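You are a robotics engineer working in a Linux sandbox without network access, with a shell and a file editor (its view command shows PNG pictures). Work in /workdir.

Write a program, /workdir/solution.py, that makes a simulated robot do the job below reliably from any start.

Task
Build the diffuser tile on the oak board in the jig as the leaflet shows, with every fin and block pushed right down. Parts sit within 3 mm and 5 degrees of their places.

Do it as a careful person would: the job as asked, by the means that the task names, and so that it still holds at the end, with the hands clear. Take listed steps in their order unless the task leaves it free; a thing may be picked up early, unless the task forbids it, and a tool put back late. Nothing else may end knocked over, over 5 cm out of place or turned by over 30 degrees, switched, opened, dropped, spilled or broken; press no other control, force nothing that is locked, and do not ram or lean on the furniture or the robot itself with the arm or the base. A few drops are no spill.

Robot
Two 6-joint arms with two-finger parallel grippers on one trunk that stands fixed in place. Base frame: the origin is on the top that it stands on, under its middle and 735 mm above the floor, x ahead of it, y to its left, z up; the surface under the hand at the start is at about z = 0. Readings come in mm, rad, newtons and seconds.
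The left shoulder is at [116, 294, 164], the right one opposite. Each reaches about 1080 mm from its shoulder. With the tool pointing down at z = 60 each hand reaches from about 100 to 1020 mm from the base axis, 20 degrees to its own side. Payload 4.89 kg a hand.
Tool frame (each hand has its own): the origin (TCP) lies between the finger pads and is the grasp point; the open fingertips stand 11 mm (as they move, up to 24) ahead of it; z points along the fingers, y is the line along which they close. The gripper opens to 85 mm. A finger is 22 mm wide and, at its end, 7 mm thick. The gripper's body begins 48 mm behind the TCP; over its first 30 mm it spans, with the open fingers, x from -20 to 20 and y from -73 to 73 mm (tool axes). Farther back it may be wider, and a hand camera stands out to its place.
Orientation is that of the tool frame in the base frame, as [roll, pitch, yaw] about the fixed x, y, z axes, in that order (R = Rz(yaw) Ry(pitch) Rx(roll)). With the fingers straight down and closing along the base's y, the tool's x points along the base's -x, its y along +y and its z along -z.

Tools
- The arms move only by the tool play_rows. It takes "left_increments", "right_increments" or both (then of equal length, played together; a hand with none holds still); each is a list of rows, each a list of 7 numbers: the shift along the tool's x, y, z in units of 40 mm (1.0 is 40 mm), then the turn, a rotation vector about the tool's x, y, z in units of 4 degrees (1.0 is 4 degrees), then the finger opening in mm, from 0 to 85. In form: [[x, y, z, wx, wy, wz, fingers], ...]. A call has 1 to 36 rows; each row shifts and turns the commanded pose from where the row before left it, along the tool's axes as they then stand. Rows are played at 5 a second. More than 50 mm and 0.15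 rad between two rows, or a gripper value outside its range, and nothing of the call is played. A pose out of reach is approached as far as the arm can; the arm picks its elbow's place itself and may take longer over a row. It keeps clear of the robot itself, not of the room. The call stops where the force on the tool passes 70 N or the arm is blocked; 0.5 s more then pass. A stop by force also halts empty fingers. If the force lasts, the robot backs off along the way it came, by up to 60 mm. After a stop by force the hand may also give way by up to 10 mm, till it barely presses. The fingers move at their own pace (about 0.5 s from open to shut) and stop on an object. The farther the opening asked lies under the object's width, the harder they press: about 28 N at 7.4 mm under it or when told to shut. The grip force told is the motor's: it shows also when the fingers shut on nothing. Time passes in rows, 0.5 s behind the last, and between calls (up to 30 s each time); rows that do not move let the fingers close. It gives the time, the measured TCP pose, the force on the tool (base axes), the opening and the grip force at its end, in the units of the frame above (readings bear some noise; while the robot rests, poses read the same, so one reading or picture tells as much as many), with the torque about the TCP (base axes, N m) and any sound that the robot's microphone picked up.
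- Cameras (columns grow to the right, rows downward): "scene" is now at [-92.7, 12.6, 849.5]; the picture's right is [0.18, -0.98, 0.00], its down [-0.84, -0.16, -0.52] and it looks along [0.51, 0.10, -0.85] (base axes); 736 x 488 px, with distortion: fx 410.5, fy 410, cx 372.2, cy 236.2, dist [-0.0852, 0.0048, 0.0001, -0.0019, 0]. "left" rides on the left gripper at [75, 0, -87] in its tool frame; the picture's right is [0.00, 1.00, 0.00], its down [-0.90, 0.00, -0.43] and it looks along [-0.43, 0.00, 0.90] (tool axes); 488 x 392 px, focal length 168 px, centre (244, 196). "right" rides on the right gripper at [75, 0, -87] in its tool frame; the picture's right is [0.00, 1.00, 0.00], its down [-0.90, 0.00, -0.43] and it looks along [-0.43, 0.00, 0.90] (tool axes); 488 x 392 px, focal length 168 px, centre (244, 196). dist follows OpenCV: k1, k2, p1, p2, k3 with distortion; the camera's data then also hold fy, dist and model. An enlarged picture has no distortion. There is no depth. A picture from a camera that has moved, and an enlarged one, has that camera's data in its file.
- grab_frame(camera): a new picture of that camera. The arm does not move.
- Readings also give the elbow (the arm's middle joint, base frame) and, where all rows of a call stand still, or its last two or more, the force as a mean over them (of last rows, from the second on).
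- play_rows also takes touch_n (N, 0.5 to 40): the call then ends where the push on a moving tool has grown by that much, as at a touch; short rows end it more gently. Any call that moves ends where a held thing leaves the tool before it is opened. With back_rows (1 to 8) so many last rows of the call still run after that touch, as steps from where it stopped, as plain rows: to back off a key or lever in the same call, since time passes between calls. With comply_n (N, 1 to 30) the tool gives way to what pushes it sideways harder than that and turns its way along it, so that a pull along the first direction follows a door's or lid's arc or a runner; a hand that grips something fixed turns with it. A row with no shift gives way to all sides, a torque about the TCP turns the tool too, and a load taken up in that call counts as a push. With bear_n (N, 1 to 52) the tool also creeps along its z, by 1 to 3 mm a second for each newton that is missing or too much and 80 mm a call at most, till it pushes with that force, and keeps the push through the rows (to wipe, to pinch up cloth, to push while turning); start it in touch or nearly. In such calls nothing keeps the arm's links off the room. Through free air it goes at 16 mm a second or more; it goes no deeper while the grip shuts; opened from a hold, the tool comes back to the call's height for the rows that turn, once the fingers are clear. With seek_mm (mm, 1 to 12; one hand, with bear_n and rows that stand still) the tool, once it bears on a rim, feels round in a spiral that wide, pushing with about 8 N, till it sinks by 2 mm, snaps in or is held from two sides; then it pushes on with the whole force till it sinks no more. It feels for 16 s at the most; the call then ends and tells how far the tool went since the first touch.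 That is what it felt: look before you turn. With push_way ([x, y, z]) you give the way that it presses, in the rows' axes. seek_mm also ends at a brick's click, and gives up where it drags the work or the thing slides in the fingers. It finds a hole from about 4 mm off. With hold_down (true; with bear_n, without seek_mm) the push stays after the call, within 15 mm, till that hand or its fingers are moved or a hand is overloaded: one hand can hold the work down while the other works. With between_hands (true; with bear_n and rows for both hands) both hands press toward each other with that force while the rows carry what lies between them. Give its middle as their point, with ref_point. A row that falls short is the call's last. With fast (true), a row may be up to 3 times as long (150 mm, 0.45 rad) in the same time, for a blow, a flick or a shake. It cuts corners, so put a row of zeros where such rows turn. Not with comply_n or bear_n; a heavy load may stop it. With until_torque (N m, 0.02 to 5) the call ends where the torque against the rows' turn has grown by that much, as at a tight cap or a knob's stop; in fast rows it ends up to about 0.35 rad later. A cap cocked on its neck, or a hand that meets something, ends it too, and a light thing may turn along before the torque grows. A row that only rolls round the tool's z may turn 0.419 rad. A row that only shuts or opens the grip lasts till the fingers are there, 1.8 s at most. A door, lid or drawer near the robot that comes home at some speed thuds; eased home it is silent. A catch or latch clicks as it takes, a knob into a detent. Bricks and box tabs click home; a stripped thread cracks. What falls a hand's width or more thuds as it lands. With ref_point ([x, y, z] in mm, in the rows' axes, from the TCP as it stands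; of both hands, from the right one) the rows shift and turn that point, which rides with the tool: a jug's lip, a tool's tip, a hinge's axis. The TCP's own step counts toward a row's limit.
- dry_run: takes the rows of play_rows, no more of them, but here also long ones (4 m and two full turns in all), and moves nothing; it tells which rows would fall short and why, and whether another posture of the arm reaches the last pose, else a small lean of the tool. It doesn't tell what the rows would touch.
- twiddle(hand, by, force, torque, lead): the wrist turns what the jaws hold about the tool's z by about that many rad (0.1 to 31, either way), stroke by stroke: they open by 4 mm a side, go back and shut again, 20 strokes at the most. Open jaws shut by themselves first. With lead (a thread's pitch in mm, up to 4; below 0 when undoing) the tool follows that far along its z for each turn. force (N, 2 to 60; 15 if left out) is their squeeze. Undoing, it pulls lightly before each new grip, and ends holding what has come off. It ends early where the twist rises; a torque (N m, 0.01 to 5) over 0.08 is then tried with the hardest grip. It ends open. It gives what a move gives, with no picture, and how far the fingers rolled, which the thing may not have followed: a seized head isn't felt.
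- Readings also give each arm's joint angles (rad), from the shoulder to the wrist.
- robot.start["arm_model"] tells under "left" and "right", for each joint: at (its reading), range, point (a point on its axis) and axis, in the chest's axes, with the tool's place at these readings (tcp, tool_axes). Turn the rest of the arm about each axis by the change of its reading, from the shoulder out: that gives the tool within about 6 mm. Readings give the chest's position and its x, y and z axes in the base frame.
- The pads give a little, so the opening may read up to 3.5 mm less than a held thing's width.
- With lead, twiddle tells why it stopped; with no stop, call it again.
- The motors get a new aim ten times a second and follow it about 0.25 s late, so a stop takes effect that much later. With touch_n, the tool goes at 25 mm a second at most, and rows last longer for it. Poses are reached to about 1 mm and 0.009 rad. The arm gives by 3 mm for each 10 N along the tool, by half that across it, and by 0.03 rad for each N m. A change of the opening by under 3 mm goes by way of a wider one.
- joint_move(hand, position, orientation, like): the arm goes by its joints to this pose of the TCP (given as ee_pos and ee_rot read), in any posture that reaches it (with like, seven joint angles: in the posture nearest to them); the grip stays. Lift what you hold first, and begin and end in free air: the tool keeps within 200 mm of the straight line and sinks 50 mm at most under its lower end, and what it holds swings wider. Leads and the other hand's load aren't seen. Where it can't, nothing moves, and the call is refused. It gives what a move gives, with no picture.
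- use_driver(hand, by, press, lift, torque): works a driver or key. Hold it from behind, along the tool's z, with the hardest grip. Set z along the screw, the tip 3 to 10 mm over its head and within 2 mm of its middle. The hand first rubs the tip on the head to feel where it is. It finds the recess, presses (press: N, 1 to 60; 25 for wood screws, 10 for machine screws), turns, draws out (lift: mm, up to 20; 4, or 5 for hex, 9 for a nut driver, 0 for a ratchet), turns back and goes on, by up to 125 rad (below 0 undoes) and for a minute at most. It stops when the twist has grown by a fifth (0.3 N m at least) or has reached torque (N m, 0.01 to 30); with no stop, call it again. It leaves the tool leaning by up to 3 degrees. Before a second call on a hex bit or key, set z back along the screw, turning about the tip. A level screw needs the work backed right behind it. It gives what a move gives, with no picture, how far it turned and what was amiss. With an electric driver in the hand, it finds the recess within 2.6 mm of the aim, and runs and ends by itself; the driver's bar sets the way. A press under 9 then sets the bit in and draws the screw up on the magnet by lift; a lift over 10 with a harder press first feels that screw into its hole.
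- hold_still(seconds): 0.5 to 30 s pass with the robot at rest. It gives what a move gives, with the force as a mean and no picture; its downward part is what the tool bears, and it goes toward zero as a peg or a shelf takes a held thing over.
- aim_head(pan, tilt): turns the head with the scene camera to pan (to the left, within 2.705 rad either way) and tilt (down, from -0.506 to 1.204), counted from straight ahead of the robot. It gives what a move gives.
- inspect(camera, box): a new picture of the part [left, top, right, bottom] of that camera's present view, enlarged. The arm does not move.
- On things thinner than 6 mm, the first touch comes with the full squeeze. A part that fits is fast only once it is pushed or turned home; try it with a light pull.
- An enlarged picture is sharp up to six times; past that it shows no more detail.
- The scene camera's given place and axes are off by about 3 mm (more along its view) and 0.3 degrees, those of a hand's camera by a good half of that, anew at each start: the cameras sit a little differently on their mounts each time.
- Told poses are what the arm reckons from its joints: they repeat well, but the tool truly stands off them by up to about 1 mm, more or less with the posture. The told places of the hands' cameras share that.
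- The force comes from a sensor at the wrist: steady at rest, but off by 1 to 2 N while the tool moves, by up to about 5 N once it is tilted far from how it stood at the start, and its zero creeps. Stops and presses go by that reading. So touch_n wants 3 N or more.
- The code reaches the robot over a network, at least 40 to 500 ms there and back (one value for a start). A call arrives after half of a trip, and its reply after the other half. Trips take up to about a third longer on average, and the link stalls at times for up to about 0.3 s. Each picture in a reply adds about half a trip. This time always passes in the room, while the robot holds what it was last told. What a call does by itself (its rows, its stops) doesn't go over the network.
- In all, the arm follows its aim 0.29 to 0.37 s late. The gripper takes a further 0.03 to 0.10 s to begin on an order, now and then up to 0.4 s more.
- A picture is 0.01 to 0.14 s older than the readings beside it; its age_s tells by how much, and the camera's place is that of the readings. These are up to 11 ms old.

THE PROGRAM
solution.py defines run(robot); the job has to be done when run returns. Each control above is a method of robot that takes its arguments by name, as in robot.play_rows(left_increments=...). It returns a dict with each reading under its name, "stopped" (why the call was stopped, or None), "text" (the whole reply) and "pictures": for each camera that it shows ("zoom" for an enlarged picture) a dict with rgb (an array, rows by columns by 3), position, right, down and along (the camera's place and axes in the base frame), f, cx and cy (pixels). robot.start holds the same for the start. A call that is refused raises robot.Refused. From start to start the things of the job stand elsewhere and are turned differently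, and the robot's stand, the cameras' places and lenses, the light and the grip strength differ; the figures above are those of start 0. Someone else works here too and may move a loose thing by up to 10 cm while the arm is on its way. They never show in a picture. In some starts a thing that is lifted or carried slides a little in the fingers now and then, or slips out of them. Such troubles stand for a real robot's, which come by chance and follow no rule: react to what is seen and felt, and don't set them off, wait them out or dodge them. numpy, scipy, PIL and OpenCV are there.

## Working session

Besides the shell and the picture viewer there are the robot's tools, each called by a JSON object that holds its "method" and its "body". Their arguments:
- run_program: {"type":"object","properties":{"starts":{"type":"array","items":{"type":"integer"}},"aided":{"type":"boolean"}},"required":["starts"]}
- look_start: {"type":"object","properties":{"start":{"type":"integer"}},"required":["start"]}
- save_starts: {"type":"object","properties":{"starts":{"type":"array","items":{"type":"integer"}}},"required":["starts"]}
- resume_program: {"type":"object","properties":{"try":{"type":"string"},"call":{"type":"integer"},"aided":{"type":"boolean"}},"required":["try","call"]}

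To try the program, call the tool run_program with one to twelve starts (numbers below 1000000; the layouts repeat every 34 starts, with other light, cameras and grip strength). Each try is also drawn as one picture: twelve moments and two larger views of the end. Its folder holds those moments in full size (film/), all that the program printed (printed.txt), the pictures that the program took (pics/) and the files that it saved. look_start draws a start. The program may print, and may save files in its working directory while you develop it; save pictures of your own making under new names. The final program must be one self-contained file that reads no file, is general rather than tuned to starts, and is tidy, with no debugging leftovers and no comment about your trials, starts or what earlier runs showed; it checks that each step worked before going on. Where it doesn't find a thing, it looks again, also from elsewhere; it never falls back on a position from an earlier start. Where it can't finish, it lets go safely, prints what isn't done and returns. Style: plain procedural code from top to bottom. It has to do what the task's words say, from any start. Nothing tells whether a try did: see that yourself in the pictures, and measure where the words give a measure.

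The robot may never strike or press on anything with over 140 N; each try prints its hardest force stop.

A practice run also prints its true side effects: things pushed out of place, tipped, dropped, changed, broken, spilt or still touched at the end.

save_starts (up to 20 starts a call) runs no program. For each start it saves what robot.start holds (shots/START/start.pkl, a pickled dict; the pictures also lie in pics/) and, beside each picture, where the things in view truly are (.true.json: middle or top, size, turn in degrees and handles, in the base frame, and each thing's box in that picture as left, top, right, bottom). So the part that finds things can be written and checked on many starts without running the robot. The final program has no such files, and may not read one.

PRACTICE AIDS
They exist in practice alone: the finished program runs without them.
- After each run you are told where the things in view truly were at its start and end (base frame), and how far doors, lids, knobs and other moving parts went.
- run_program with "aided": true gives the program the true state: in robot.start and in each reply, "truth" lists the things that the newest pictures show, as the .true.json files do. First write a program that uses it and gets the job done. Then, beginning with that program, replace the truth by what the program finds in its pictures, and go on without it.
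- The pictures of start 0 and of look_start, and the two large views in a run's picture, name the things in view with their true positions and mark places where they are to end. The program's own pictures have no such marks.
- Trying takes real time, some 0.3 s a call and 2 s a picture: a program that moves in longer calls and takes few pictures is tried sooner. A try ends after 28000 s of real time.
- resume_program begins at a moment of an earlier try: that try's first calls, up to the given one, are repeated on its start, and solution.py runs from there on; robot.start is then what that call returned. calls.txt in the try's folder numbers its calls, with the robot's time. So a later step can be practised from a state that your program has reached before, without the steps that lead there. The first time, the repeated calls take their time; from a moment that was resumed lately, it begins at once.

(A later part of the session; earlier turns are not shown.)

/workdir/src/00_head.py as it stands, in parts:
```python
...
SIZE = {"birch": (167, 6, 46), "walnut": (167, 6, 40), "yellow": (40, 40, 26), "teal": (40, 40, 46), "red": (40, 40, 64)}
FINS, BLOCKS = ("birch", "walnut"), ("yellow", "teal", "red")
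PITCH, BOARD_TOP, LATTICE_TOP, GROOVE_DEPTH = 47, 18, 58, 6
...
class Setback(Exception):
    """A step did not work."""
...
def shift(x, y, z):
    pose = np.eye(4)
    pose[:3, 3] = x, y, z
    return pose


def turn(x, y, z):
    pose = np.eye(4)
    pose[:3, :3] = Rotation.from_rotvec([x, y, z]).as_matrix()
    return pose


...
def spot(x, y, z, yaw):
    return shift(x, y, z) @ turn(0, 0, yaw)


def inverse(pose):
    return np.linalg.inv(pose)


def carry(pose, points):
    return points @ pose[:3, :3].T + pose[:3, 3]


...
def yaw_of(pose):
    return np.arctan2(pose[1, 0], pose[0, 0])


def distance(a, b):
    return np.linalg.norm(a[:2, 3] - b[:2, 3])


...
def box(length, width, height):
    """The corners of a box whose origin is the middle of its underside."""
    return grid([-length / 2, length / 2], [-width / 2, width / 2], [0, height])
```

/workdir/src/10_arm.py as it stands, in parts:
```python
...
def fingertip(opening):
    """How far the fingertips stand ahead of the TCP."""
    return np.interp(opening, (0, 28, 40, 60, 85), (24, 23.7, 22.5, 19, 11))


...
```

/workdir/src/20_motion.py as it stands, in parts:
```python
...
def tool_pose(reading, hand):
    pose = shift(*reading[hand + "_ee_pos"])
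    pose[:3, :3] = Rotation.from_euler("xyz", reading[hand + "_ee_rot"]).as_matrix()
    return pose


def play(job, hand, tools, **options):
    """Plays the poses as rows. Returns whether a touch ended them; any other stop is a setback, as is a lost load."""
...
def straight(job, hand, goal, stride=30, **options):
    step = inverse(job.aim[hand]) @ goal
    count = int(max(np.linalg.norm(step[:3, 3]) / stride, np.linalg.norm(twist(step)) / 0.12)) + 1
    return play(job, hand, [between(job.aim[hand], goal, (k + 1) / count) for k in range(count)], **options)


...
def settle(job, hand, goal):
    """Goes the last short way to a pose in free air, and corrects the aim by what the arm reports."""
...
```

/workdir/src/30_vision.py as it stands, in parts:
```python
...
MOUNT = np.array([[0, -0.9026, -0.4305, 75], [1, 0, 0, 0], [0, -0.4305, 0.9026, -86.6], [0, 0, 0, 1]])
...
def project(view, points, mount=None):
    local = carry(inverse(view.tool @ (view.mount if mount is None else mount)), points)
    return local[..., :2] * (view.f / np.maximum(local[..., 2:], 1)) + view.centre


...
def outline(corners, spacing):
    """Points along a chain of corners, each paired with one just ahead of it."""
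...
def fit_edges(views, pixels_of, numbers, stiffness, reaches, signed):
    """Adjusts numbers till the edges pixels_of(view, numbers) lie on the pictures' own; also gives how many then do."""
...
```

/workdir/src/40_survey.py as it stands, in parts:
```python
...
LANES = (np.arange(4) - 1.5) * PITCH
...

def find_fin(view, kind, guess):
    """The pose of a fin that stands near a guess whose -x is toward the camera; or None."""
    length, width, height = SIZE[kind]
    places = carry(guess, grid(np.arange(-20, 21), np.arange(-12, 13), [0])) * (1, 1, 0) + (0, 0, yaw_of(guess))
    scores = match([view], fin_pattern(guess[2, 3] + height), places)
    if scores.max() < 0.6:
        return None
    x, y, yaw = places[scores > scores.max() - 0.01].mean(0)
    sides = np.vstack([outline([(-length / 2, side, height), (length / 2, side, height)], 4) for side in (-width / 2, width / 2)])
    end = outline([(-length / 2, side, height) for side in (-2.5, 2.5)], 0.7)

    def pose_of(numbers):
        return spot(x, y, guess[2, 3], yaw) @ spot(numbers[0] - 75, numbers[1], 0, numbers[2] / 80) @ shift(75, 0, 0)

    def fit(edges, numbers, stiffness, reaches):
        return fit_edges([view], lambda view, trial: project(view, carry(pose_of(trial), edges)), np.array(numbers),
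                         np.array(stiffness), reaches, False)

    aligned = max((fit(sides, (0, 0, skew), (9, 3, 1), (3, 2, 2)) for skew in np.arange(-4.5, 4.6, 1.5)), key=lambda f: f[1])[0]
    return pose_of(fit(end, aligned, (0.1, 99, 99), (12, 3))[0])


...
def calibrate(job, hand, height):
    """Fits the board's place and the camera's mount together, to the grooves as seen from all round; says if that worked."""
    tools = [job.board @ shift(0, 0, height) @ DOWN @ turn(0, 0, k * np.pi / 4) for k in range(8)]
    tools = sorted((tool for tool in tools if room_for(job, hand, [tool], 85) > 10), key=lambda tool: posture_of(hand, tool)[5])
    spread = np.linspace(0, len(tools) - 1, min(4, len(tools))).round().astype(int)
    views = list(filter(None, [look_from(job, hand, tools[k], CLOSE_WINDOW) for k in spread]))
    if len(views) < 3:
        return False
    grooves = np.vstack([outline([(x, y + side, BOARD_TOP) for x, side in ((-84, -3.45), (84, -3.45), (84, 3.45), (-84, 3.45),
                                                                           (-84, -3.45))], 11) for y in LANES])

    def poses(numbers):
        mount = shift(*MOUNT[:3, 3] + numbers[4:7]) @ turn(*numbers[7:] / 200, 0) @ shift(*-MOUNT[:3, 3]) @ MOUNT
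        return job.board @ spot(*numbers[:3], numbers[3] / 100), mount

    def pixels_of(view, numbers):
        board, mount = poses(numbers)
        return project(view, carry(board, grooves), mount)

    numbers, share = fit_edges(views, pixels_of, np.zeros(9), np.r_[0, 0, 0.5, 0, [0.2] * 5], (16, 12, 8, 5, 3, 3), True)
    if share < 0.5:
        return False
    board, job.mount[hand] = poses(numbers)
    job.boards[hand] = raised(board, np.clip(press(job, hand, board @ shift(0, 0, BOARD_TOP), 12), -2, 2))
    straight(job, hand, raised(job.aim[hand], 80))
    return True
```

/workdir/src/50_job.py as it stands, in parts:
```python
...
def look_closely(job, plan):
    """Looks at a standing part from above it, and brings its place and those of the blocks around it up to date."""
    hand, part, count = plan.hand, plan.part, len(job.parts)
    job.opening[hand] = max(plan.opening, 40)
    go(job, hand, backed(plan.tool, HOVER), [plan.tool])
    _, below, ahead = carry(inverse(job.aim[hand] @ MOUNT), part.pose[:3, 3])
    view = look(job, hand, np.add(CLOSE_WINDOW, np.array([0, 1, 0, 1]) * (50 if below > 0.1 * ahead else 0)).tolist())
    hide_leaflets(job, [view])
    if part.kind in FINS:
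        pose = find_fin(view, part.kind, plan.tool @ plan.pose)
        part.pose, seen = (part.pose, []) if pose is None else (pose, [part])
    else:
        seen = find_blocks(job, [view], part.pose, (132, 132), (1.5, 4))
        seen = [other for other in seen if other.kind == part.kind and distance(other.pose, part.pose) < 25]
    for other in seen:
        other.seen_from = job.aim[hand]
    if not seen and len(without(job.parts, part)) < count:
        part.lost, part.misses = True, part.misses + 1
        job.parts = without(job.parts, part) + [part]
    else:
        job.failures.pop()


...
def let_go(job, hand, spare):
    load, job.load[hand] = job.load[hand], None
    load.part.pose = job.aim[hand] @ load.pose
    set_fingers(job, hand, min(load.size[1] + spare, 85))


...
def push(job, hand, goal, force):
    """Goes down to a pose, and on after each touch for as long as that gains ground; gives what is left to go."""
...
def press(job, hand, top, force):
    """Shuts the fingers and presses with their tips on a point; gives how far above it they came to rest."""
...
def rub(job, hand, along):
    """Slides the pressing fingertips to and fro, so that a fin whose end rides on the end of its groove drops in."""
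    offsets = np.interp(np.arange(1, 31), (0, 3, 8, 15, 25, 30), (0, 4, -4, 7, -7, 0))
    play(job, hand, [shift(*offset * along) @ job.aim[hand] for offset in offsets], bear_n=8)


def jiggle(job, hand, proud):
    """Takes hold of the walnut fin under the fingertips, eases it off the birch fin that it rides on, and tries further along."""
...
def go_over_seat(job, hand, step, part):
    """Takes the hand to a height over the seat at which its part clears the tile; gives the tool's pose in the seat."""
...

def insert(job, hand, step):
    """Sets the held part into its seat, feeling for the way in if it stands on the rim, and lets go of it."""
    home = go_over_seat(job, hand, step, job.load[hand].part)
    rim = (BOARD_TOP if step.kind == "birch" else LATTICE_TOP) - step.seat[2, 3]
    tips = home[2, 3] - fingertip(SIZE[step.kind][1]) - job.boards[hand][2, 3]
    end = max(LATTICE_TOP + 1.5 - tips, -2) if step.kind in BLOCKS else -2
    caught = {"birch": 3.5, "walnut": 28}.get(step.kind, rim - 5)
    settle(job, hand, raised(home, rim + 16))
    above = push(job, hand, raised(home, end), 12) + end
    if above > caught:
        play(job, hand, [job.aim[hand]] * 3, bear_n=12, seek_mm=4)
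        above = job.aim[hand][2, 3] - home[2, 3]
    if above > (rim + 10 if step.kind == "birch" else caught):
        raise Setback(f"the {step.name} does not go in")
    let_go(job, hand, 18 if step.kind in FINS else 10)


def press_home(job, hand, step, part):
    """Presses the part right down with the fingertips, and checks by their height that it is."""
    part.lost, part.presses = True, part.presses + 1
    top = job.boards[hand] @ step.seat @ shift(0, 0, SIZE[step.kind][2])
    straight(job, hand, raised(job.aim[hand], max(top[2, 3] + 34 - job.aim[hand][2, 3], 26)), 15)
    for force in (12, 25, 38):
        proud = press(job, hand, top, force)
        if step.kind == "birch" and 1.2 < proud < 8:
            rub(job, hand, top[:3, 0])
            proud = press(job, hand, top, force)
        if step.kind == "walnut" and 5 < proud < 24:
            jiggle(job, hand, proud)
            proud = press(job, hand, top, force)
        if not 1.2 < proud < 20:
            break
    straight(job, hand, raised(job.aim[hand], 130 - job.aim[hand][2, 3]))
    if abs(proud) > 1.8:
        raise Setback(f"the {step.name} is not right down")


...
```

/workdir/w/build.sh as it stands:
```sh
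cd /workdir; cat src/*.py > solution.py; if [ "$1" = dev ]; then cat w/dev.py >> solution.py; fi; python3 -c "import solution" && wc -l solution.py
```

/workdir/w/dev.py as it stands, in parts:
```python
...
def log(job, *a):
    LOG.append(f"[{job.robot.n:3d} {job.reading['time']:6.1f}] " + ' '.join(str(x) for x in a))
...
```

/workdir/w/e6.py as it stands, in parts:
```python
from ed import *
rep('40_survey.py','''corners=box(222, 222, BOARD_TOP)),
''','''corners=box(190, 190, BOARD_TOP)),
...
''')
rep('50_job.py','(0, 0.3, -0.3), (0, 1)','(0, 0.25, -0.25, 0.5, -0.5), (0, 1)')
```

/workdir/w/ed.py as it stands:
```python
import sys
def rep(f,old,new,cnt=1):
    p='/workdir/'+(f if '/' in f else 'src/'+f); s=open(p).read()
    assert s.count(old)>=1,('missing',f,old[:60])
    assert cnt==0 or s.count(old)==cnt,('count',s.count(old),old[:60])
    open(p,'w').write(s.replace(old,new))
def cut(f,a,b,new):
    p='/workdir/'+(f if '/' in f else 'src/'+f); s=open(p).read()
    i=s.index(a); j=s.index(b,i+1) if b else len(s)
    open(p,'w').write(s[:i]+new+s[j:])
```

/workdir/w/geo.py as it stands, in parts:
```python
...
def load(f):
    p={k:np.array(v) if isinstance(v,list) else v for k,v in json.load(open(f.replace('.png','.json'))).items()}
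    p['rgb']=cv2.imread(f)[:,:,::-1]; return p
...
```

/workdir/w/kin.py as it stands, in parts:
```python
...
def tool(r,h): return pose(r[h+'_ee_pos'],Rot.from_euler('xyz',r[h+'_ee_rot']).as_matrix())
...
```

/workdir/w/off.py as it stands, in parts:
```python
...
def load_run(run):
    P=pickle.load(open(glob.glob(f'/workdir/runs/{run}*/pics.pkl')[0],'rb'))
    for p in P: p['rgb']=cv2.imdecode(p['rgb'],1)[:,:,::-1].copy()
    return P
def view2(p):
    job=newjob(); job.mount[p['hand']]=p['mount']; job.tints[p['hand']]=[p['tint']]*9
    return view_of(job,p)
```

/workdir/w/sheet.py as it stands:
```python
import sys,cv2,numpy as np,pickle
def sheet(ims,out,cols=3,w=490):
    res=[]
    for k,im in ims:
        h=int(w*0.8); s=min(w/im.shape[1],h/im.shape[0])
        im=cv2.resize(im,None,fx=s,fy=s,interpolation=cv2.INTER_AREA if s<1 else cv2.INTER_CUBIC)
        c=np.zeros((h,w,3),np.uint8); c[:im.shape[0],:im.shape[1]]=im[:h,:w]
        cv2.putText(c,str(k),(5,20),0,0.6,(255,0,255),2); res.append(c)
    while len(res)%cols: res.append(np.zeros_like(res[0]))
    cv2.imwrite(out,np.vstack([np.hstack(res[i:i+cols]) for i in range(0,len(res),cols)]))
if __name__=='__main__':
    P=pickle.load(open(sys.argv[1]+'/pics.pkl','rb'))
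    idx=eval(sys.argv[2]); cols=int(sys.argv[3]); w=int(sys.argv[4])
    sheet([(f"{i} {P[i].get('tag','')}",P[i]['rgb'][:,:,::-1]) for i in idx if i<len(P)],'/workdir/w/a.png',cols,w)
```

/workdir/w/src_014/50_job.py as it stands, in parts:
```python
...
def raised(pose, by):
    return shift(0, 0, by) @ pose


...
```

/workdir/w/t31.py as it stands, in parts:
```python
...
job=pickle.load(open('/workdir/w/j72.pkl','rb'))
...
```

View /workdir/w/o.png

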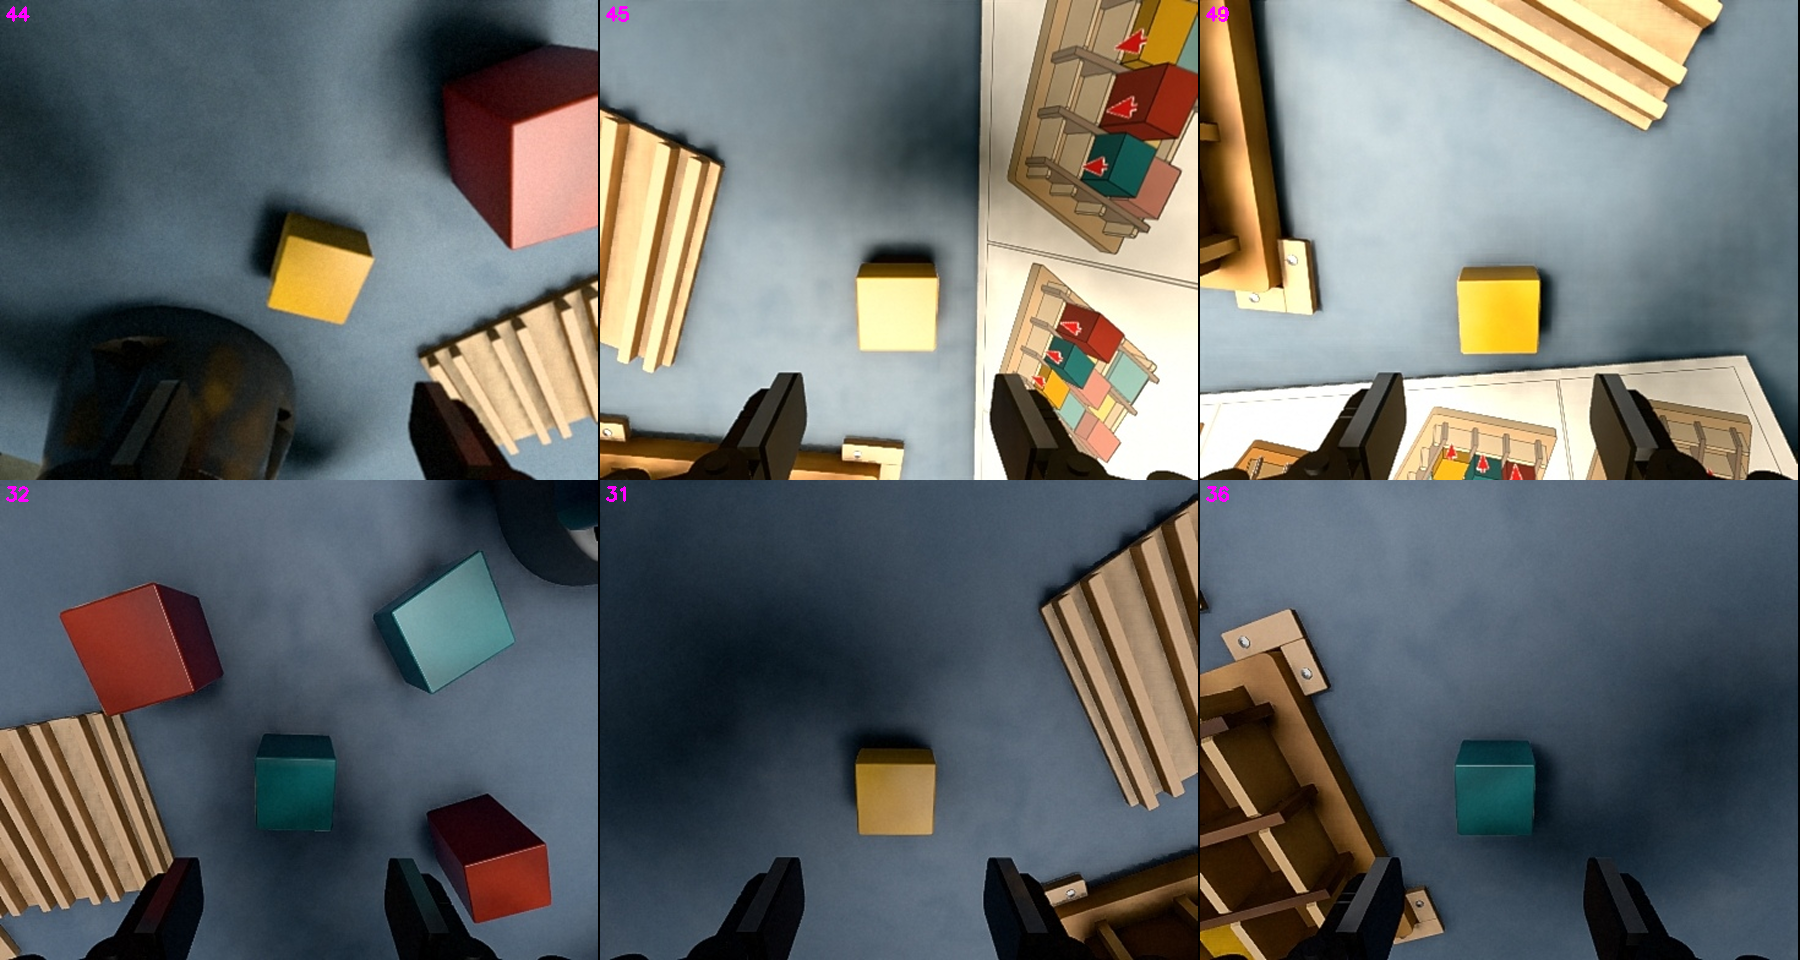

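```bash
cd /workdir; cat > w/e1.py <<'E'
import sys; sys.path.insert(0,'/workdir/w')
from ed import *
rep('40_survey.py','''def find_fin(view''','''def fit_block(view, kind, guess):
    """The pose of a standing block, fitted from a guess to the edges of its top and of the sides that face the camera."""
    length, _, height = SIZE[kind]
    eye = carry(inverse(guess), (view.tool @ view.mount)[:3, 3])
    corners = np.array([(-1, -1), (1, -1), (1, 1), (-1, 1), (-1, -1)]) * length / 2
    chains = [[(*corner, height) for corner in corners]]
    chains += [[(*a, height), (*a, 0), (*b, 0), (*b, height)] for a, b in zip(corners, corners[1:])
               if eye[:2] @ (a + b) / length > 0.75 * length]
    edges = np.vstack([outline(chain, 5) for chain in chains])

    def pose_of(numbers):
        return guess @ spot(*numbers[:2], 0, numbers[2] / length)

    fits = [fit_edges([view], lambda view, trial: project(view, carry(pose_of(trial), edges)), start, 0.1, (8, 5, 3, 2), False)
            for start in np.vstack([(0, 0, 0), 4 * np.eye(3), -4 * np.eye(3)])]
    numbers, share = max(fits, key=lambda fit: fit[1])
    return pose_of(numbers), share


def find_fin(view''')
E
python w/e1.py; cd w; cat > t43.py <<'E'
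from off import *
import re,json,collections
# truth of untouched blocks per layout
T=collections.defaultdict(dict)
def add(lay,things):
    for t in things:
        if 'block' in t['name']: T[lay].setdefault((t['name'].split()[1],*np.round(np.array(t['centre'][:2])/25)),t)
for f in glob.glob('/workdir/shots/*/pics/*.true.json'):
    U=json.load(open(f)); add(int(f.split('/')[3])%34,U if isinstance(U,list) else U['things'])
data=[]
for f in sorted(glob.glob('/workdir/runs/*/log.txt')):
    run=f.split('/')[3]
    if run[:3] not in ('015','018','020','025','031'): continue
    P=pickle.load(open(f[:-7]+'pics.pkl','rb')); lay=int(run.split('start')[1])%34
    for m in re.finditer(r'look_closely #(\d+) . ([ytr])\(([-\d.]+),([-\d.]+),[-\d.]+,([-\d.]+)\)',open(f).read()):
        p=P[int(m.group(1))]; kind={'y':'yellow','t':'teal','r':'red'}[m.group(2)]; x,y,a=map(float,m.groups()[2:])
        c=[t for t in (p['truth'] or T[lay].values()) if kind in t['name'] and np.hypot(t['centre'][0]-x,t['centre'][1]-y)<8]
        if c: data.append((run,int(m.group(1)),kind,spot(x,y,0,np.radians(a)),c[0],p))
pickle.dump(data,open('blocks.pkl','wb')); print(len(data))
E
python t43.py; cat > t44.py <<'E'
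from off import *
data=pickle.load(open('blocks.pkl','rb')); R=[]; t0=time.time()
def err(v,pose,t):
    d=np.r_[pose[:2,3]-t['centre'][:2],0]@v.tool[:3,:3]; return [d[0],d[1],(np.degrees(yaw_of(pose))-t['yaw']+45)%90-45]
for run,k,kind,pose,t,p in data:
    p['rgb']=cv2.imdecode(p['rgb'],1)[:,:,::-1].copy(); v=view2(p); new,share=fit_block(v,kind,pose)
    R.append(err(v,pose,t)+err(v,new,t)+[share])
R=np.array(R); np.set_printoptions(precision=2); print((time.time()-t0)/len(R))
for kind in BLOCKS:
    r=R[[d[2]==kind for d in data]]; print(kind,len(r),'mean',r.mean(0),'sd',r.std(0))
for k in np.argsort(-np.abs(R[:,0]))[:8]: print('old',data[k][:3],R[k])
for k in np.argsort(-np.abs(R[:,3]))[:10]: print('new',data[k][:3],R[k])
for k in np.argsort(R[:,6])[:5]: print('share',data[k][:3],R[k])
pickle.dump(R,open('R.pkl','wb'))
E
python t44.py
```

```text
346
0.10649347994368889
yellow 105 mean [ 0.18 -0.11 -0.46 -0.19 -0.09  0.01  0.71] sd [0.88 0.8  2.62 0.57 0.69 0.53 0.1 ]
teal 121 mean [ 0.18  0.11  0.03 -0.35 -0.05  0.14  0.65] sd [1.21 0.98 2.95 0.71 0.74 1.26 0.11]
red 120 mean [ 0.03 -0.04 -0.12 -0.63 -0.01 -0.09  0.68] sd [1.1  0.69 1.95 0.64 0.6  0.87 0.11]
old ('020_start174', 44, 'teal') [ 4.5  -0.7  -1.1  -1.57 -1.32  0.95  0.57]
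old ('018_start137', 84, 'red') [  4.43  -0.91 -10.9    0.07  -0.11   0.03   0.55]
old ('031_start215', 31, 'teal') [ 4.41 -3.93 10.6   3.87 -3.99  9.78  0.93]
old ('020_start151', 43, 'red') [-3.61 -0.03 -0.3  -0.45  0.03  1.03  0.77]
old ('020_start139', 60, 'teal') [ 3.59 -2.19  0.6   1.13 -1.35 -1.14  0.76]
old ('020_start139', 56, 'red') [ 3.47  0.96 -0.7  -1.24  0.49  1.59  0.68]
old ('020_start177', 35, 'yellow') [-3.26  0.38 -1.7  -1.23  0.14 -0.48  0.76]
old ('020_start169', 52, 'red') [-3.19 -0.94  0.   -0.85 -0.56 -0.93  0.74]
new ('031_start215', 31, 'teal') [ 4.41 -3.93 10.6   3.87 -3.99  9.78  0.93]
new ('015_start112', 53, 'red') [-2.47 -0.01  0.5  -2.71 -0.15  0.06  0.88]
new ('031_start5093', 38, 'red') [-2.1  -1.02  0.   -2.21 -1.05 -1.24  0.65]
new ('015_start129', 42, 'red') [-0.3   0.03 -0.7  -2.03 -0.95  0.09  0.56]
new ('020_start174', 42, 'yellow') [-1.    0.45  0.9  -2.   -1.75  0.39  0.5 ]
new ('015_start112', 47, 'teal') [-1.15  1.06  1.4  -1.99  0.09  1.26  0.69]
new ('015_start129', 47, 'red') [ 0.07 -0.42 -5.3  -1.97  0.31  3.    0.51]
new ('025_start204', 37, 'red') [ 2.8   0.24  1.7   1.97 -0.07 -1.51  0.58]
new ('018_start143', 65, 'red') [-1.17 -0.27 -0.1  -1.82  0.06 -1.06  0.65]
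new ('031_start215', 46, 'red') [-1.28 -0.39  0.3  -1.77 -0.6  -0.25  0.86]
share ('018_start137', 79, 'teal') [0.63 1.08 1.1  0.05 0.2  0.41 0.33]
share ('015_start114', 39, 'teal') [1.89 0.43 0.2  1.4  1.16 2.41 0.41]
share ('025_start213', 29, 'yellow') [2.62 0.85 0.3  1.48 1.07 1.82 0.41]
share ('025_start213', 31, 'teal') [0.92 1.   0.1  0.7  1.73 0.31 0.41]
share ('031_start5065', 35, 'red') [ 0.53 -0.58 -1.6  -0.76 -1.55 -2.31  0.42]
```

```bash
cd /workdir/w; cat > t45.py <<'E'
from off import *
data=pickle.load(open('blocks.pkl','rb')); R=pickle.load(open('R.pkl','rb')); ims=[]
for k in list(np.argsort(-np.abs(R[:,3]))[1:7])+list(np.argsort(R[:,6])[:4])+[5,50]:
    run,n,kind,pose,t,p=data[k]; p['rgb']=cv2.imdecode(p['rgb'],1)[:,:,::-1].copy(); v=view2(p); new,share=fit_block(v,kind,pose)
    u=project(v,carry(new,box(*SIZE[kind]))); c=u.mean(0).round().astype(int)-90; im=cv2.resize(np.pad(v.rgb,((100,100),(100,100),(0,0)))[c[1]+100:c[1]+280,c[0]+100:c[0]+280,::-1],None,fx=2.5,fy=2.5,interpolation=cv2.INTER_CUBIC)
    im=np.uint8(255*(im/255)**0.7); u=(u-c+0.5)*2.5-0.5
    for a in range(8):
        for b in (1,2,4):
            if not a&b:
                for s in np.linspace(0,1,9): cv2.circle(im,tuple(((u[a]*s+u[a|b]*(1-s))*8).astype(int)),8,(0,255,0),-1,cv2.LINE_AA,3)
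    ims.append((f'{run[9:]} {n} {R[k,3]:.1f}',im))
sheet(ims,'o.png',4,450)
E
python t45.py
```

```text
(no output)
```

View /workdir/w/o.png

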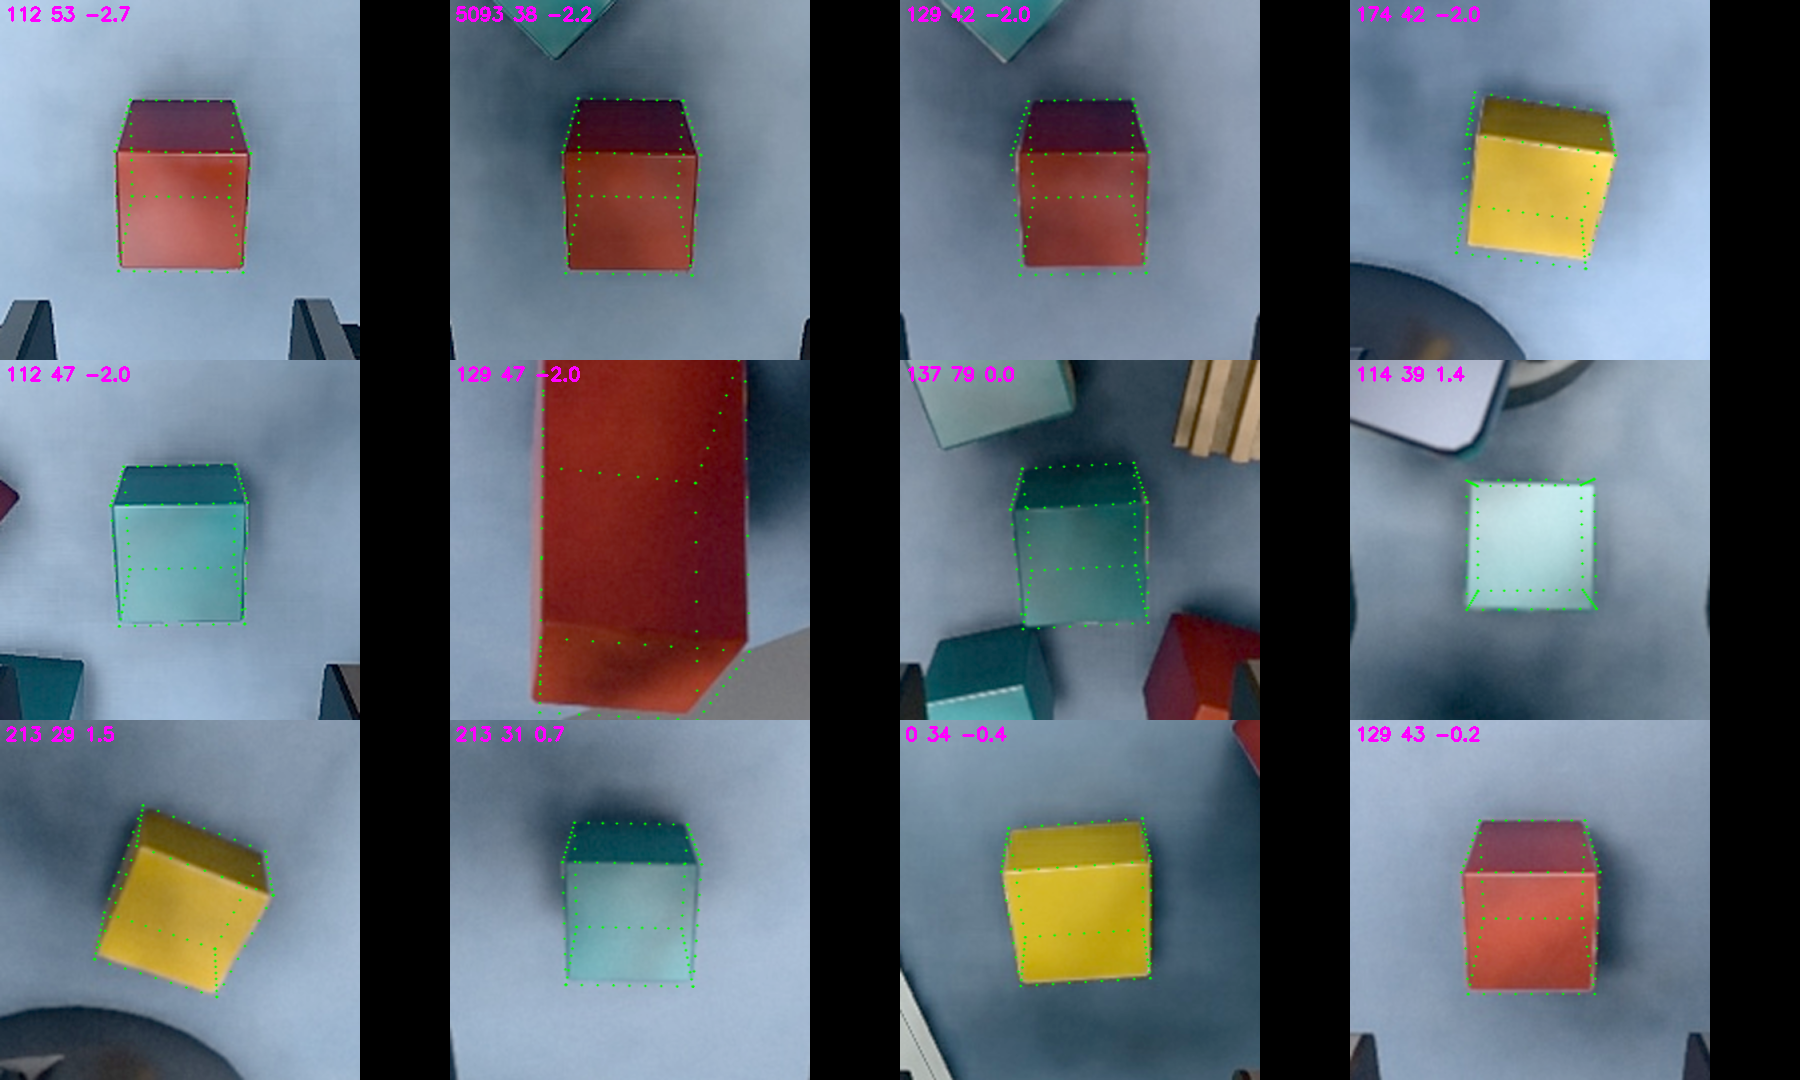

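```bash
cd /workdir; cat > w/e1.py <<'E'
import sys; sys.path.insert(0,'/workdir/w')
from ed import *
cut('40_survey.py','''    edges = np.vstack([outline(chain, 5) for chain in chains])
''','def find_fin(view','''    edges = np.vstack([outline(chain, 5) for chain in chains])
    inward = (0, 0, height / 2) - edges

    def pose_of(numbers):
        return guess @ spot(*numbers[:2], 0, numbers[2] / length)

    def pixels_of(view, numbers):
        return project(view, carry(pose_of(numbers), edges + numbers[3] * inward / (length / 2, length / 2, height / 2)))

    starts = np.c_[np.vstack([(0, 0, 0), 4 * np.eye(3), -4 * np.eye(3)]), np.full(7, 0.5)]
    fits = [fit_edges([view], pixels_of, start, np.array([0.1, 0.1, 0.1, 3]), (8, 5, 3, 2), False) for start in starts]
    numbers, share = max(fits, key=lambda fit: fit[1])
    return pose_of(numbers), share


''')
E
python w/e1.py; cd w; python t44.py; grep -h -B1 "calibrate" ../runs/015_start112/log.txt ../runs/015_start129/log.txt ../runs/031_start5093/log.txt | cut -c1-120 | grep -v survey
```

```text
0.12062402956747595
yellow 105 mean [ 0.18 -0.11 -0.46 -0.02 -0.06 -0.06  0.95] sd [0.88 0.8  2.62 0.53 0.66 0.57 0.07]
teal 121 mean [ 0.18  0.11  0.03  0.02 -0.07  0.04  0.87] sd [1.21 0.98 2.95 0.68 0.68 1.18 0.07]
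red 120 mean [ 0.03 -0.04 -0.12 -0.11 -0.02 -0.09  0.96] sd [1.1  0.69 1.95 0.63 0.56 0.56 0.06]
old ('020_start174', 44, 'teal') [ 4.5  -0.7  -1.1  -0.43 -0.09  0.09  0.93]
old ('018_start137', 84, 'red') [  4.43  -0.91 -10.9    0.68   0.02  -0.02   0.85]
old ('031_start215', 31, 'teal') [ 4.41 -3.93 10.6   3.89 -3.98  9.87  0.93]
old ('020_start151', 43, 'red') [-3.61 -0.03 -0.3   0.2  -0.14  0.21  0.98]
old ('020_start139', 60, 'teal') [ 3.59 -2.19  0.6   1.36 -1.37 -0.99  0.88]
old ('020_start139', 56, 'red') [ 3.47  0.96 -0.7  -0.48  0.13 -0.71  0.95]
old ('020_start177', 35, 'yellow') [-3.26  0.38 -1.7  -1.04  0.24  0.    0.88]
old ('020_start169', 52, 'red') [-3.19 -0.94  0.   -0.48 -0.6  -0.26  0.97]
new ('031_start215', 31, 'teal') [ 4.41 -3.93 10.6   3.89 -3.98  9.87  0.93]
new ('025_start204', 37, 'red') [ 2.8   0.24  1.7   2.62  0.13 -0.15  0.97]
new ('015_start112', 53, 'red') [-2.47 -0.01  0.5  -2.4  -0.12 -0.05  1.  ]
new ('025_start213', 29, 'yellow') [2.62 0.85 0.3  1.82 1.05 1.13 0.79]
new ('015_start112', 47, 'teal') [-1.15  1.06  1.4  -1.8   0.06  1.87  0.86]
new ('031_start5093', 38, 'red') [-2.1  -1.02  0.   -1.72 -1.07 -0.55  1.  ]
new ('031_start215', 46, 'red') [-1.28 -0.39  0.3  -1.64 -0.44 -0.27  0.85]
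new ('031_start215', 45, 'teal') [ 0.47 -1.04 -0.5  -1.45 -0.13  0.58  0.86]
new ('018_start143', 65, 'red') [-1.17 -0.27 -0.1  -1.41  0.07 -0.72  0.97]
new ('031_start215', 49, 'teal') [ 0.01 -0.22 -0.2  -1.38  0.54  0.11  0.86]
share ('015_start129', 47, 'red') [ 0.07 -0.42 -5.3  -0.13  0.15  2.93  0.62]
share ('015_start105', 30, 'yellow') [-0.17  0.26  0.8  -0.47  0.31  0.13  0.66]
share ('020_start174', 32, 'teal') [ 0.31 -1.38 -2.6   0.22 -0.35  1.16  0.67]
share ('031_start5008', 44, 'yellow') [ 0.41 -0.06 -0.8  -0.03 -0.38  2.39  0.69]
share ('025_start204', 28, 'teal') [ 0.4   0.19  0.2  -0.9  -0.81 -0.47  0.72]
[ 43  121.3] push tips -0.5 at 12
[ 44  122.8] calibrate left True board (470.2,-174.7,-0.1,0.0) mount [ 73.1  -0.4 -86.7]
[ 57  161.5] push tips 0.7 at 12
[ 58  163.0] calibrate right True board (469.8,-174.4,0.8,0.3) mount [ 76.3   1.3 -89.5]
--
[ 41  102.6] push tips -0.1 at 12
[ 42  104.0] calibrate left True board (529.7,74.9,-0.4,-179.9) mount [ 75.5   0.9 -87.3]
--
[ 39  109.3] push tips -0.4 at 12
[ 40  110.8] calibrate left True board (530.2,74.7,-0.2,-180.0) mount [ 72.8   1.  -86.2]
```

```bash
cd /workdir/w; cat > t46.py <<'E'
from off import *
data=pickle.load(open('blocks.pkl','rb')); R=pickle.load(open('R.pkl','rb')); np.set_printoptions(precision=2)
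cal=np.array([not np.allclose(d[5]['mount'],MOUNT) for d in data]); up=np.array([tool_pose(d[5]['r'],d[5]['hand'])[2,2]<-0.99 for d in data])
print(cal.sum(),R[cal&up].std(0))
for k in [k for k in np.argsort(-np.abs(R[:,3])) if cal[k]&up[k]][:9]: print(data[k][:3],data[k][5]['hand'],data[k][4]['centre'],R[k,3:])
P=load_run('031_start215')
for p in P[11:15]: print(p['hand'],p['window'],p['r'][p['hand']+'_ee_pos'],np.degrees(p['r'][p['hand']+'_ee_rot']),p['f'],p.get('age_s'))
views=[view2(p) for p in P[11:15]]; B=spot(532.0,74.3,0,np.radians(-179.7))
grooves = np.vstack([outline([(x, y + side, BOARD_TOP) for x, side in ((-84, -3.45), (84, -3.45), (84, 3.45), (-84, 3.45),(-84, -3.45))], 11) for y in LANES])
def poses(numbers):
    mount = shift(*MOUNT[:3, 3] + numbers[4:7]) @ turn(*numbers[7:] / 200, 0) @ shift(*-MOUNT[:3, 3]) @ MOUNT
    return B @ spot(*numbers[:3], numbers[3] / 100), mount
def pixels_of(view, numbers):
    board, mount = poses(numbers)
    return project(view, carry(board, grooves), mount)
for st,z in ((0.5,0),(99,0),(99,-1.1)):
    print(fit_edges(views, pixels_of, np.r_[0,0,z,np.zeros(6)], np.r_[0, 0, st, 0, [0.2] * 5], (16, 12, 8, 5, 3, 3), True))
E
python t46.py
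```

```text
325 [1.06 0.81 2.38 0.6  0.57 0.89 0.07]
('031_start215', 31, 'teal') left [319.0, 279.0, 23.0] [ 3.89 -3.98  9.87  0.93]
('015_start112', 53, 'red') right [926.0, -226.0, 32.0] [-2.4  -0.12 -0.05  1.  ]
('015_start112', 47, 'teal') right [845.0, -195.0, 23.0] [-1.8   0.06  1.87  0.86]
('031_start215', 46, 'red') left [75.0, 89.0, 32.0] [-1.64 -0.44 -0.27  0.85]
('031_start215', 45, 'teal') left [157.0, 91.0, 23.0] [-1.45 -0.13  0.58  0.86]
('018_start143', 65, 'red') left [529.0, 255.0, 32.0] [-1.41  0.07 -0.72  0.97]
('031_start215', 49, 'teal') left [137.0, 9.0, 23.0] [-1.38  0.54  0.11  0.86]
('018_start143', 52, 'teal') left [291.0, 1.0, 23.0] [ 1.36  1.01 -0.09  0.84]
('015_start112', 48, 'red') right [792.0, -86.0, 32.0] [-1.27  1.3  -0.03  0.97]
left (114, 50, 374, 259) [532.4, 75.1, 139.4] [-179.68   -0.17    0.4 ] 314.5 0.107
left (114, 50, 374, 259) [532.4, 74.8, 139.9] [-180.02    0.11   90.18] 314.5 0.111
left (114, 50, 374, 259) [531.5, 74.8, 139.6] [-179.91    0.   -134.87] 314.5 0.088
left (114, 50, 374, 259) [531.6, 74.9, 139.6] [179.91  -0.23 -44.29] 314.5 0.101
(array([ 2.29,  0.03,  2.59, -0.27,  0.94, -2.22, -4.28,  0.32,  0.87]), np.float64(0.9774305555555556))
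(array([ 2.29,  0.04,  0.  , -0.26,  0.94, -2.19, -1.68,  0.34,  0.88]), np.float64(0.9774305555555556))
(array([ 2.29,  0.04, -1.1 , -0.26,  0.94, -2.2 , -0.58,  0.33,  0.87]), np.float64(0.9774305555555556))
```

```bash
cd /workdir; cat > w/e1.py <<'E'
import sys; sys.path.insert(0,'/workdir/w')
from ed import *
rep('40_survey.py','''    return pose_of(numbers), share
''','''    return pose_of(numbers) if share > 0.5 else guess
''')
rep('40_survey.py','''        mount = shift(*MOUNT[:3, 3] + numbers[4:7]) @ turn(*numbers[7:] / 200, 0) @ shift(*-MOUNT[:3, 3]) @ MOUNT
        return job.board @ spot(*numbers[:3], numbers[3] / 100), mount
''','''        mount = shift(*MOUNT[:3, 3] + numbers[3:6]) @ turn(*numbers[6:] / 200, 0) @ shift(*-MOUNT[:3, 3]) @ MOUNT
        return job.board @ spot(*numbers[:2], 0, numbers[2] / 100), mount
''')
rep('40_survey.py','np.zeros(9), np.r_[0, 0, 0.5, 0, [0.2] * 5]','np.zeros(8), np.r_[0, 0, 0, [0.2] * 5]')
rep('50_job.py','''        seen = [other for other in seen if other.kind == part.kind and distance(other.pose, part.pose) < 25]
''','''        seen = [other for other in seen if other.kind == part.kind and distance(other.pose, part.pose) < 25]
        for other in seen:
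            other.pose = fit_block(view, other.kind, other.pose)
''')
cut('50_job.py','def insert(job','def press_home','''def insert_fin(job, hand, step):
    """Sets the held fin into its seat, feeling for the way in if it stands on the rim, and lets go of it."""
    home = go_over_seat(job, hand, step, job.load[hand].part)
    rim, entered, standing = (GROOVE_DEPTH, 3.5, 16) if step.kind == "birch" else (LATTICE_TOP - BOARD_TOP, 28, 28)
    settle(job, hand, raised(home, rim + 16))
    above = push(job, hand, raised(home, -2), 12) - 2
    if above > entered:
        play(job, hand, [job.aim[hand]] * 3, bear_n=12, seek_mm=4)
        above = job.aim[hand][2, 3] - home[2, 3]
    if above > standing:
        raise Setback(f"the {step.name} does not go in")
    let_go(job, hand, 18)


def insert_block(job, hand, step):
    """Sets the held block into its cell as deep as the fingers may go, and lets go of it unless it has caught on the rim."""
    home = go_over_seat(job, hand, step, job.load[hand].part)
    rim, tips = LATTICE_TOP - BOARD_TOP, home[2, 3] - fingertip(SIZE[step.kind][1]) - job.boards[hand][2, 3]
    end = max(LATTICE_TOP + 1.5 - tips, -2)
    settle(job, hand, raised(home, rim + 16))
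    unloaded = job.reading[hand + "_ft_force"][2]
    left = push(job, hand, raised(home, end), 12)
    caught = left > 10 if end < 0 else left > 2.5 or job.reading[hand + "_ft_force"][2] > unloaded + 3.5
    if left + end > rim - 3:
        play(job, hand, [job.aim[hand]] * 3, bear_n=12, seek_mm=4)
        caught = job.aim[hand][2, 3] - home[2, 3] > max(end + 2.5, 8)
    if caught:
        raise Setback(f"the {step.name} caught on the rim")
    let_go(job, hand, 10)


''')
rep('50_job.py','''        insert(job, hand, step)
''','''        (insert_fin if step.kind in FINS else insert_block)(job, hand, step)
''')
rep('50_job.py','''    for force in (12, 25, 38):
        proud = press(job, hand, top, force)
''','''    for force in (5, 12, 25, 38) if step.kind == "yellow" else (12, 25, 38):
        proud = press(job, hand, top, force)
        if force == 5 and (proud < 6 or part.presses > 1):
            continue
''')
E
grep -n "def press_home" -A22 src/50_job.py | head -0; python - <<'E'
import re
s=open('/workdir/w/e1.py').read()
i=s.index("rep('50_job.py','''    for force in (12, 25, 38):")
s=s[:i]+'''cut('50_job.py','def press_home','def in_seat',\'\'\'def press_firmly(job, hand, kind, top):
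    """Presses ever harder on a part, and works a fin loose that rides on something; gives how far it still stands proud."""
    for force in (12, 25, 38):
        proud = press(job, hand, top, force)
        if kind == "birch" and 1.2 < proud < 8:
            rub(job, hand, top[:3, 0])
            proud = press(job, hand, top, force)
        if kind == "walnut" and 5 < proud < 24:
            jiggle(job, hand, proud)
            proud = press(job, hand, top, force)
        if not 1.2 < proud < 20:
            break
    return proud


def press_home(job, hand, step, part):
    """Presses the part right down with the fingertips, and checks by their height that it is."""
    top = job.boards[hand] @ step.seat @ shift(0, 0, SIZE[step.kind][2])
    part.lost, part.presses = True, part.presses + 1
    straight(job, hand, raised(job.aim[hand], max(top[2, 3] + 34 - job.aim[hand][2, 3], 26)), 15)
    # A short block that sits askew would roll onto its side if it were pressed, so it is first felt for.
    proud = press(job, hand, top, 5) if step.kind == "yellow" and part.presses == 1 else 0
    if proud < 6:
        proud = press_firmly(job, hand, step.kind, top)
    straight(job, hand, raised(job.aim[hand], 130 - job.aim[hand][2, 3]))
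    if abs(proud) > 1.8:
        raise Setback(f"the {step.name} is not right down")


\'\'\')
rep('w/dev.py',"('insert', 'travel'","('insert_fin', 'insert_block', 'travel'")
'''
open('/workdir/w/e1.py','w').write(s)
E
python w/e1.py; sh w/build.sh dev; sed -n '/^def insert_fin/,/^def in_seat/p' src/50_job.py
```

```text
1623 solution.py
def insert_fin(job, hand, step):
    """Sets the held fin into its seat, feeling for the way in if it stands on the rim, and lets go of it."""
    home = go_over_seat(job, hand, step, job.load[hand].part)
    rim, entered, standing = (GROOVE_DEPTH, 3.5, 16) if step.kind == "birch" else (LATTICE_TOP - BOARD_TOP, 28, 28)
    settle(job, hand, raised(home, rim + 16))
    above = push(job, hand, raised(home, -2), 12) - 2
    if above > entered:
        play(job, hand, [job.aim[hand]] * 3, bear_n=12, seek_mm=4)
        above = job.aim[hand][2, 3] - home[2, 3]
    if above > standing:
        raise Setback(f"the {step.name} does not go in")
    let_go(job, hand, 18)


def insert_block(job, hand, step):
    """Sets the held block into its cell as deep as the fingers may go, and lets go of it unless it has caught on the rim."""
    home = go_over_seat(job, hand, step, job.load[hand].part)
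    rim, tips = LATTICE_TOP - BOARD_TOP, home[2, 3] - fingertip(SIZE[step.kind][1]) - job.boards[hand][2, 3]
    end = max(LATTICE_TOP + 1.5 - tips, -2)
    settle(job, hand, raised(home, rim + 16))
    unloaded = job.reading[hand + "_ft_force"][2]
    left = push(job, hand, raised(home, end), 12)
    caught = left > 10 if end < 0 else left > 2.5 or job.reading[hand + "_ft_force"][2] > unloaded + 3.5
    if left + end > rim - 3:
        play(job, hand, [job.aim[hand]] * 3, bear_n=12, seek_mm=4)
        caught = job.aim[hand][2, 3] - home[2, 3] > max(end + 2.5, 8)
    if caught:
        raise Setback(f"the {step.name} caught on the rim")
    let_go(job, hand, 10)


def press_firmly(job, hand, kind, top):
    """Presses ever harder on a part, and works a fin loose that rides on something; gives how far it still stands proud."""
    for force in (12, 25, 38):
        proud = press(job, hand, top, force)
        if kind == "birch" and 1.2 < proud < 8:
            rub(job, hand, top[:3, 0])
            proud = press(job, hand, top, force)
        if kind == "walnut" and 5 < proud < 24:
            jiggle(job, hand, proud)
            proud = press(job, hand, top, force)
        if not 1.2 < proud < 20:
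            break
    return proud


def press_home(job, hand, step, part):
    """Presses the part right down with the fingertips, and checks by their height that it is."""
    top = job.boards[hand] @ step.seat @ shift(0, 0, SIZE[step.kind][2])
    part.lost, part.presses = True, part.presses + 1
    straight(job, hand, raised(job.aim[hand], max(top[2, 3] + 34 - job.aim[hand][2, 3], 26)), 15)
    # A short block that sits askew would roll onto its side if it were pressed, so it is first felt for.
    proud = press(job, hand, top, 5) if step.kind == "yellow" and part.presses == 1 else 0
    if proud < 6:
        proud = press_firmly(job, hand, step.kind, top)
    straight(job, hand, raised(job.aim[hand], 130 - job.aim[hand][2, 3]))
    if abs(proud) > 1.8:
        raise Setback(f"the {step.name} is not right down")


def in_seat(job, part, step):
```

```bash
cd /workdir; sed -i 's/LOG, PICS, LIMIT, INJECT = \[\], \[\], 1200, .*/LOG, PICS, LIMIT, INJECT = [], [], 1200, 0.2/; s/^PERTURB = .*/PERTURB = 0.3/' w/dev.py; sh w/build.sh dev
```

```text
1623 solution.py
```

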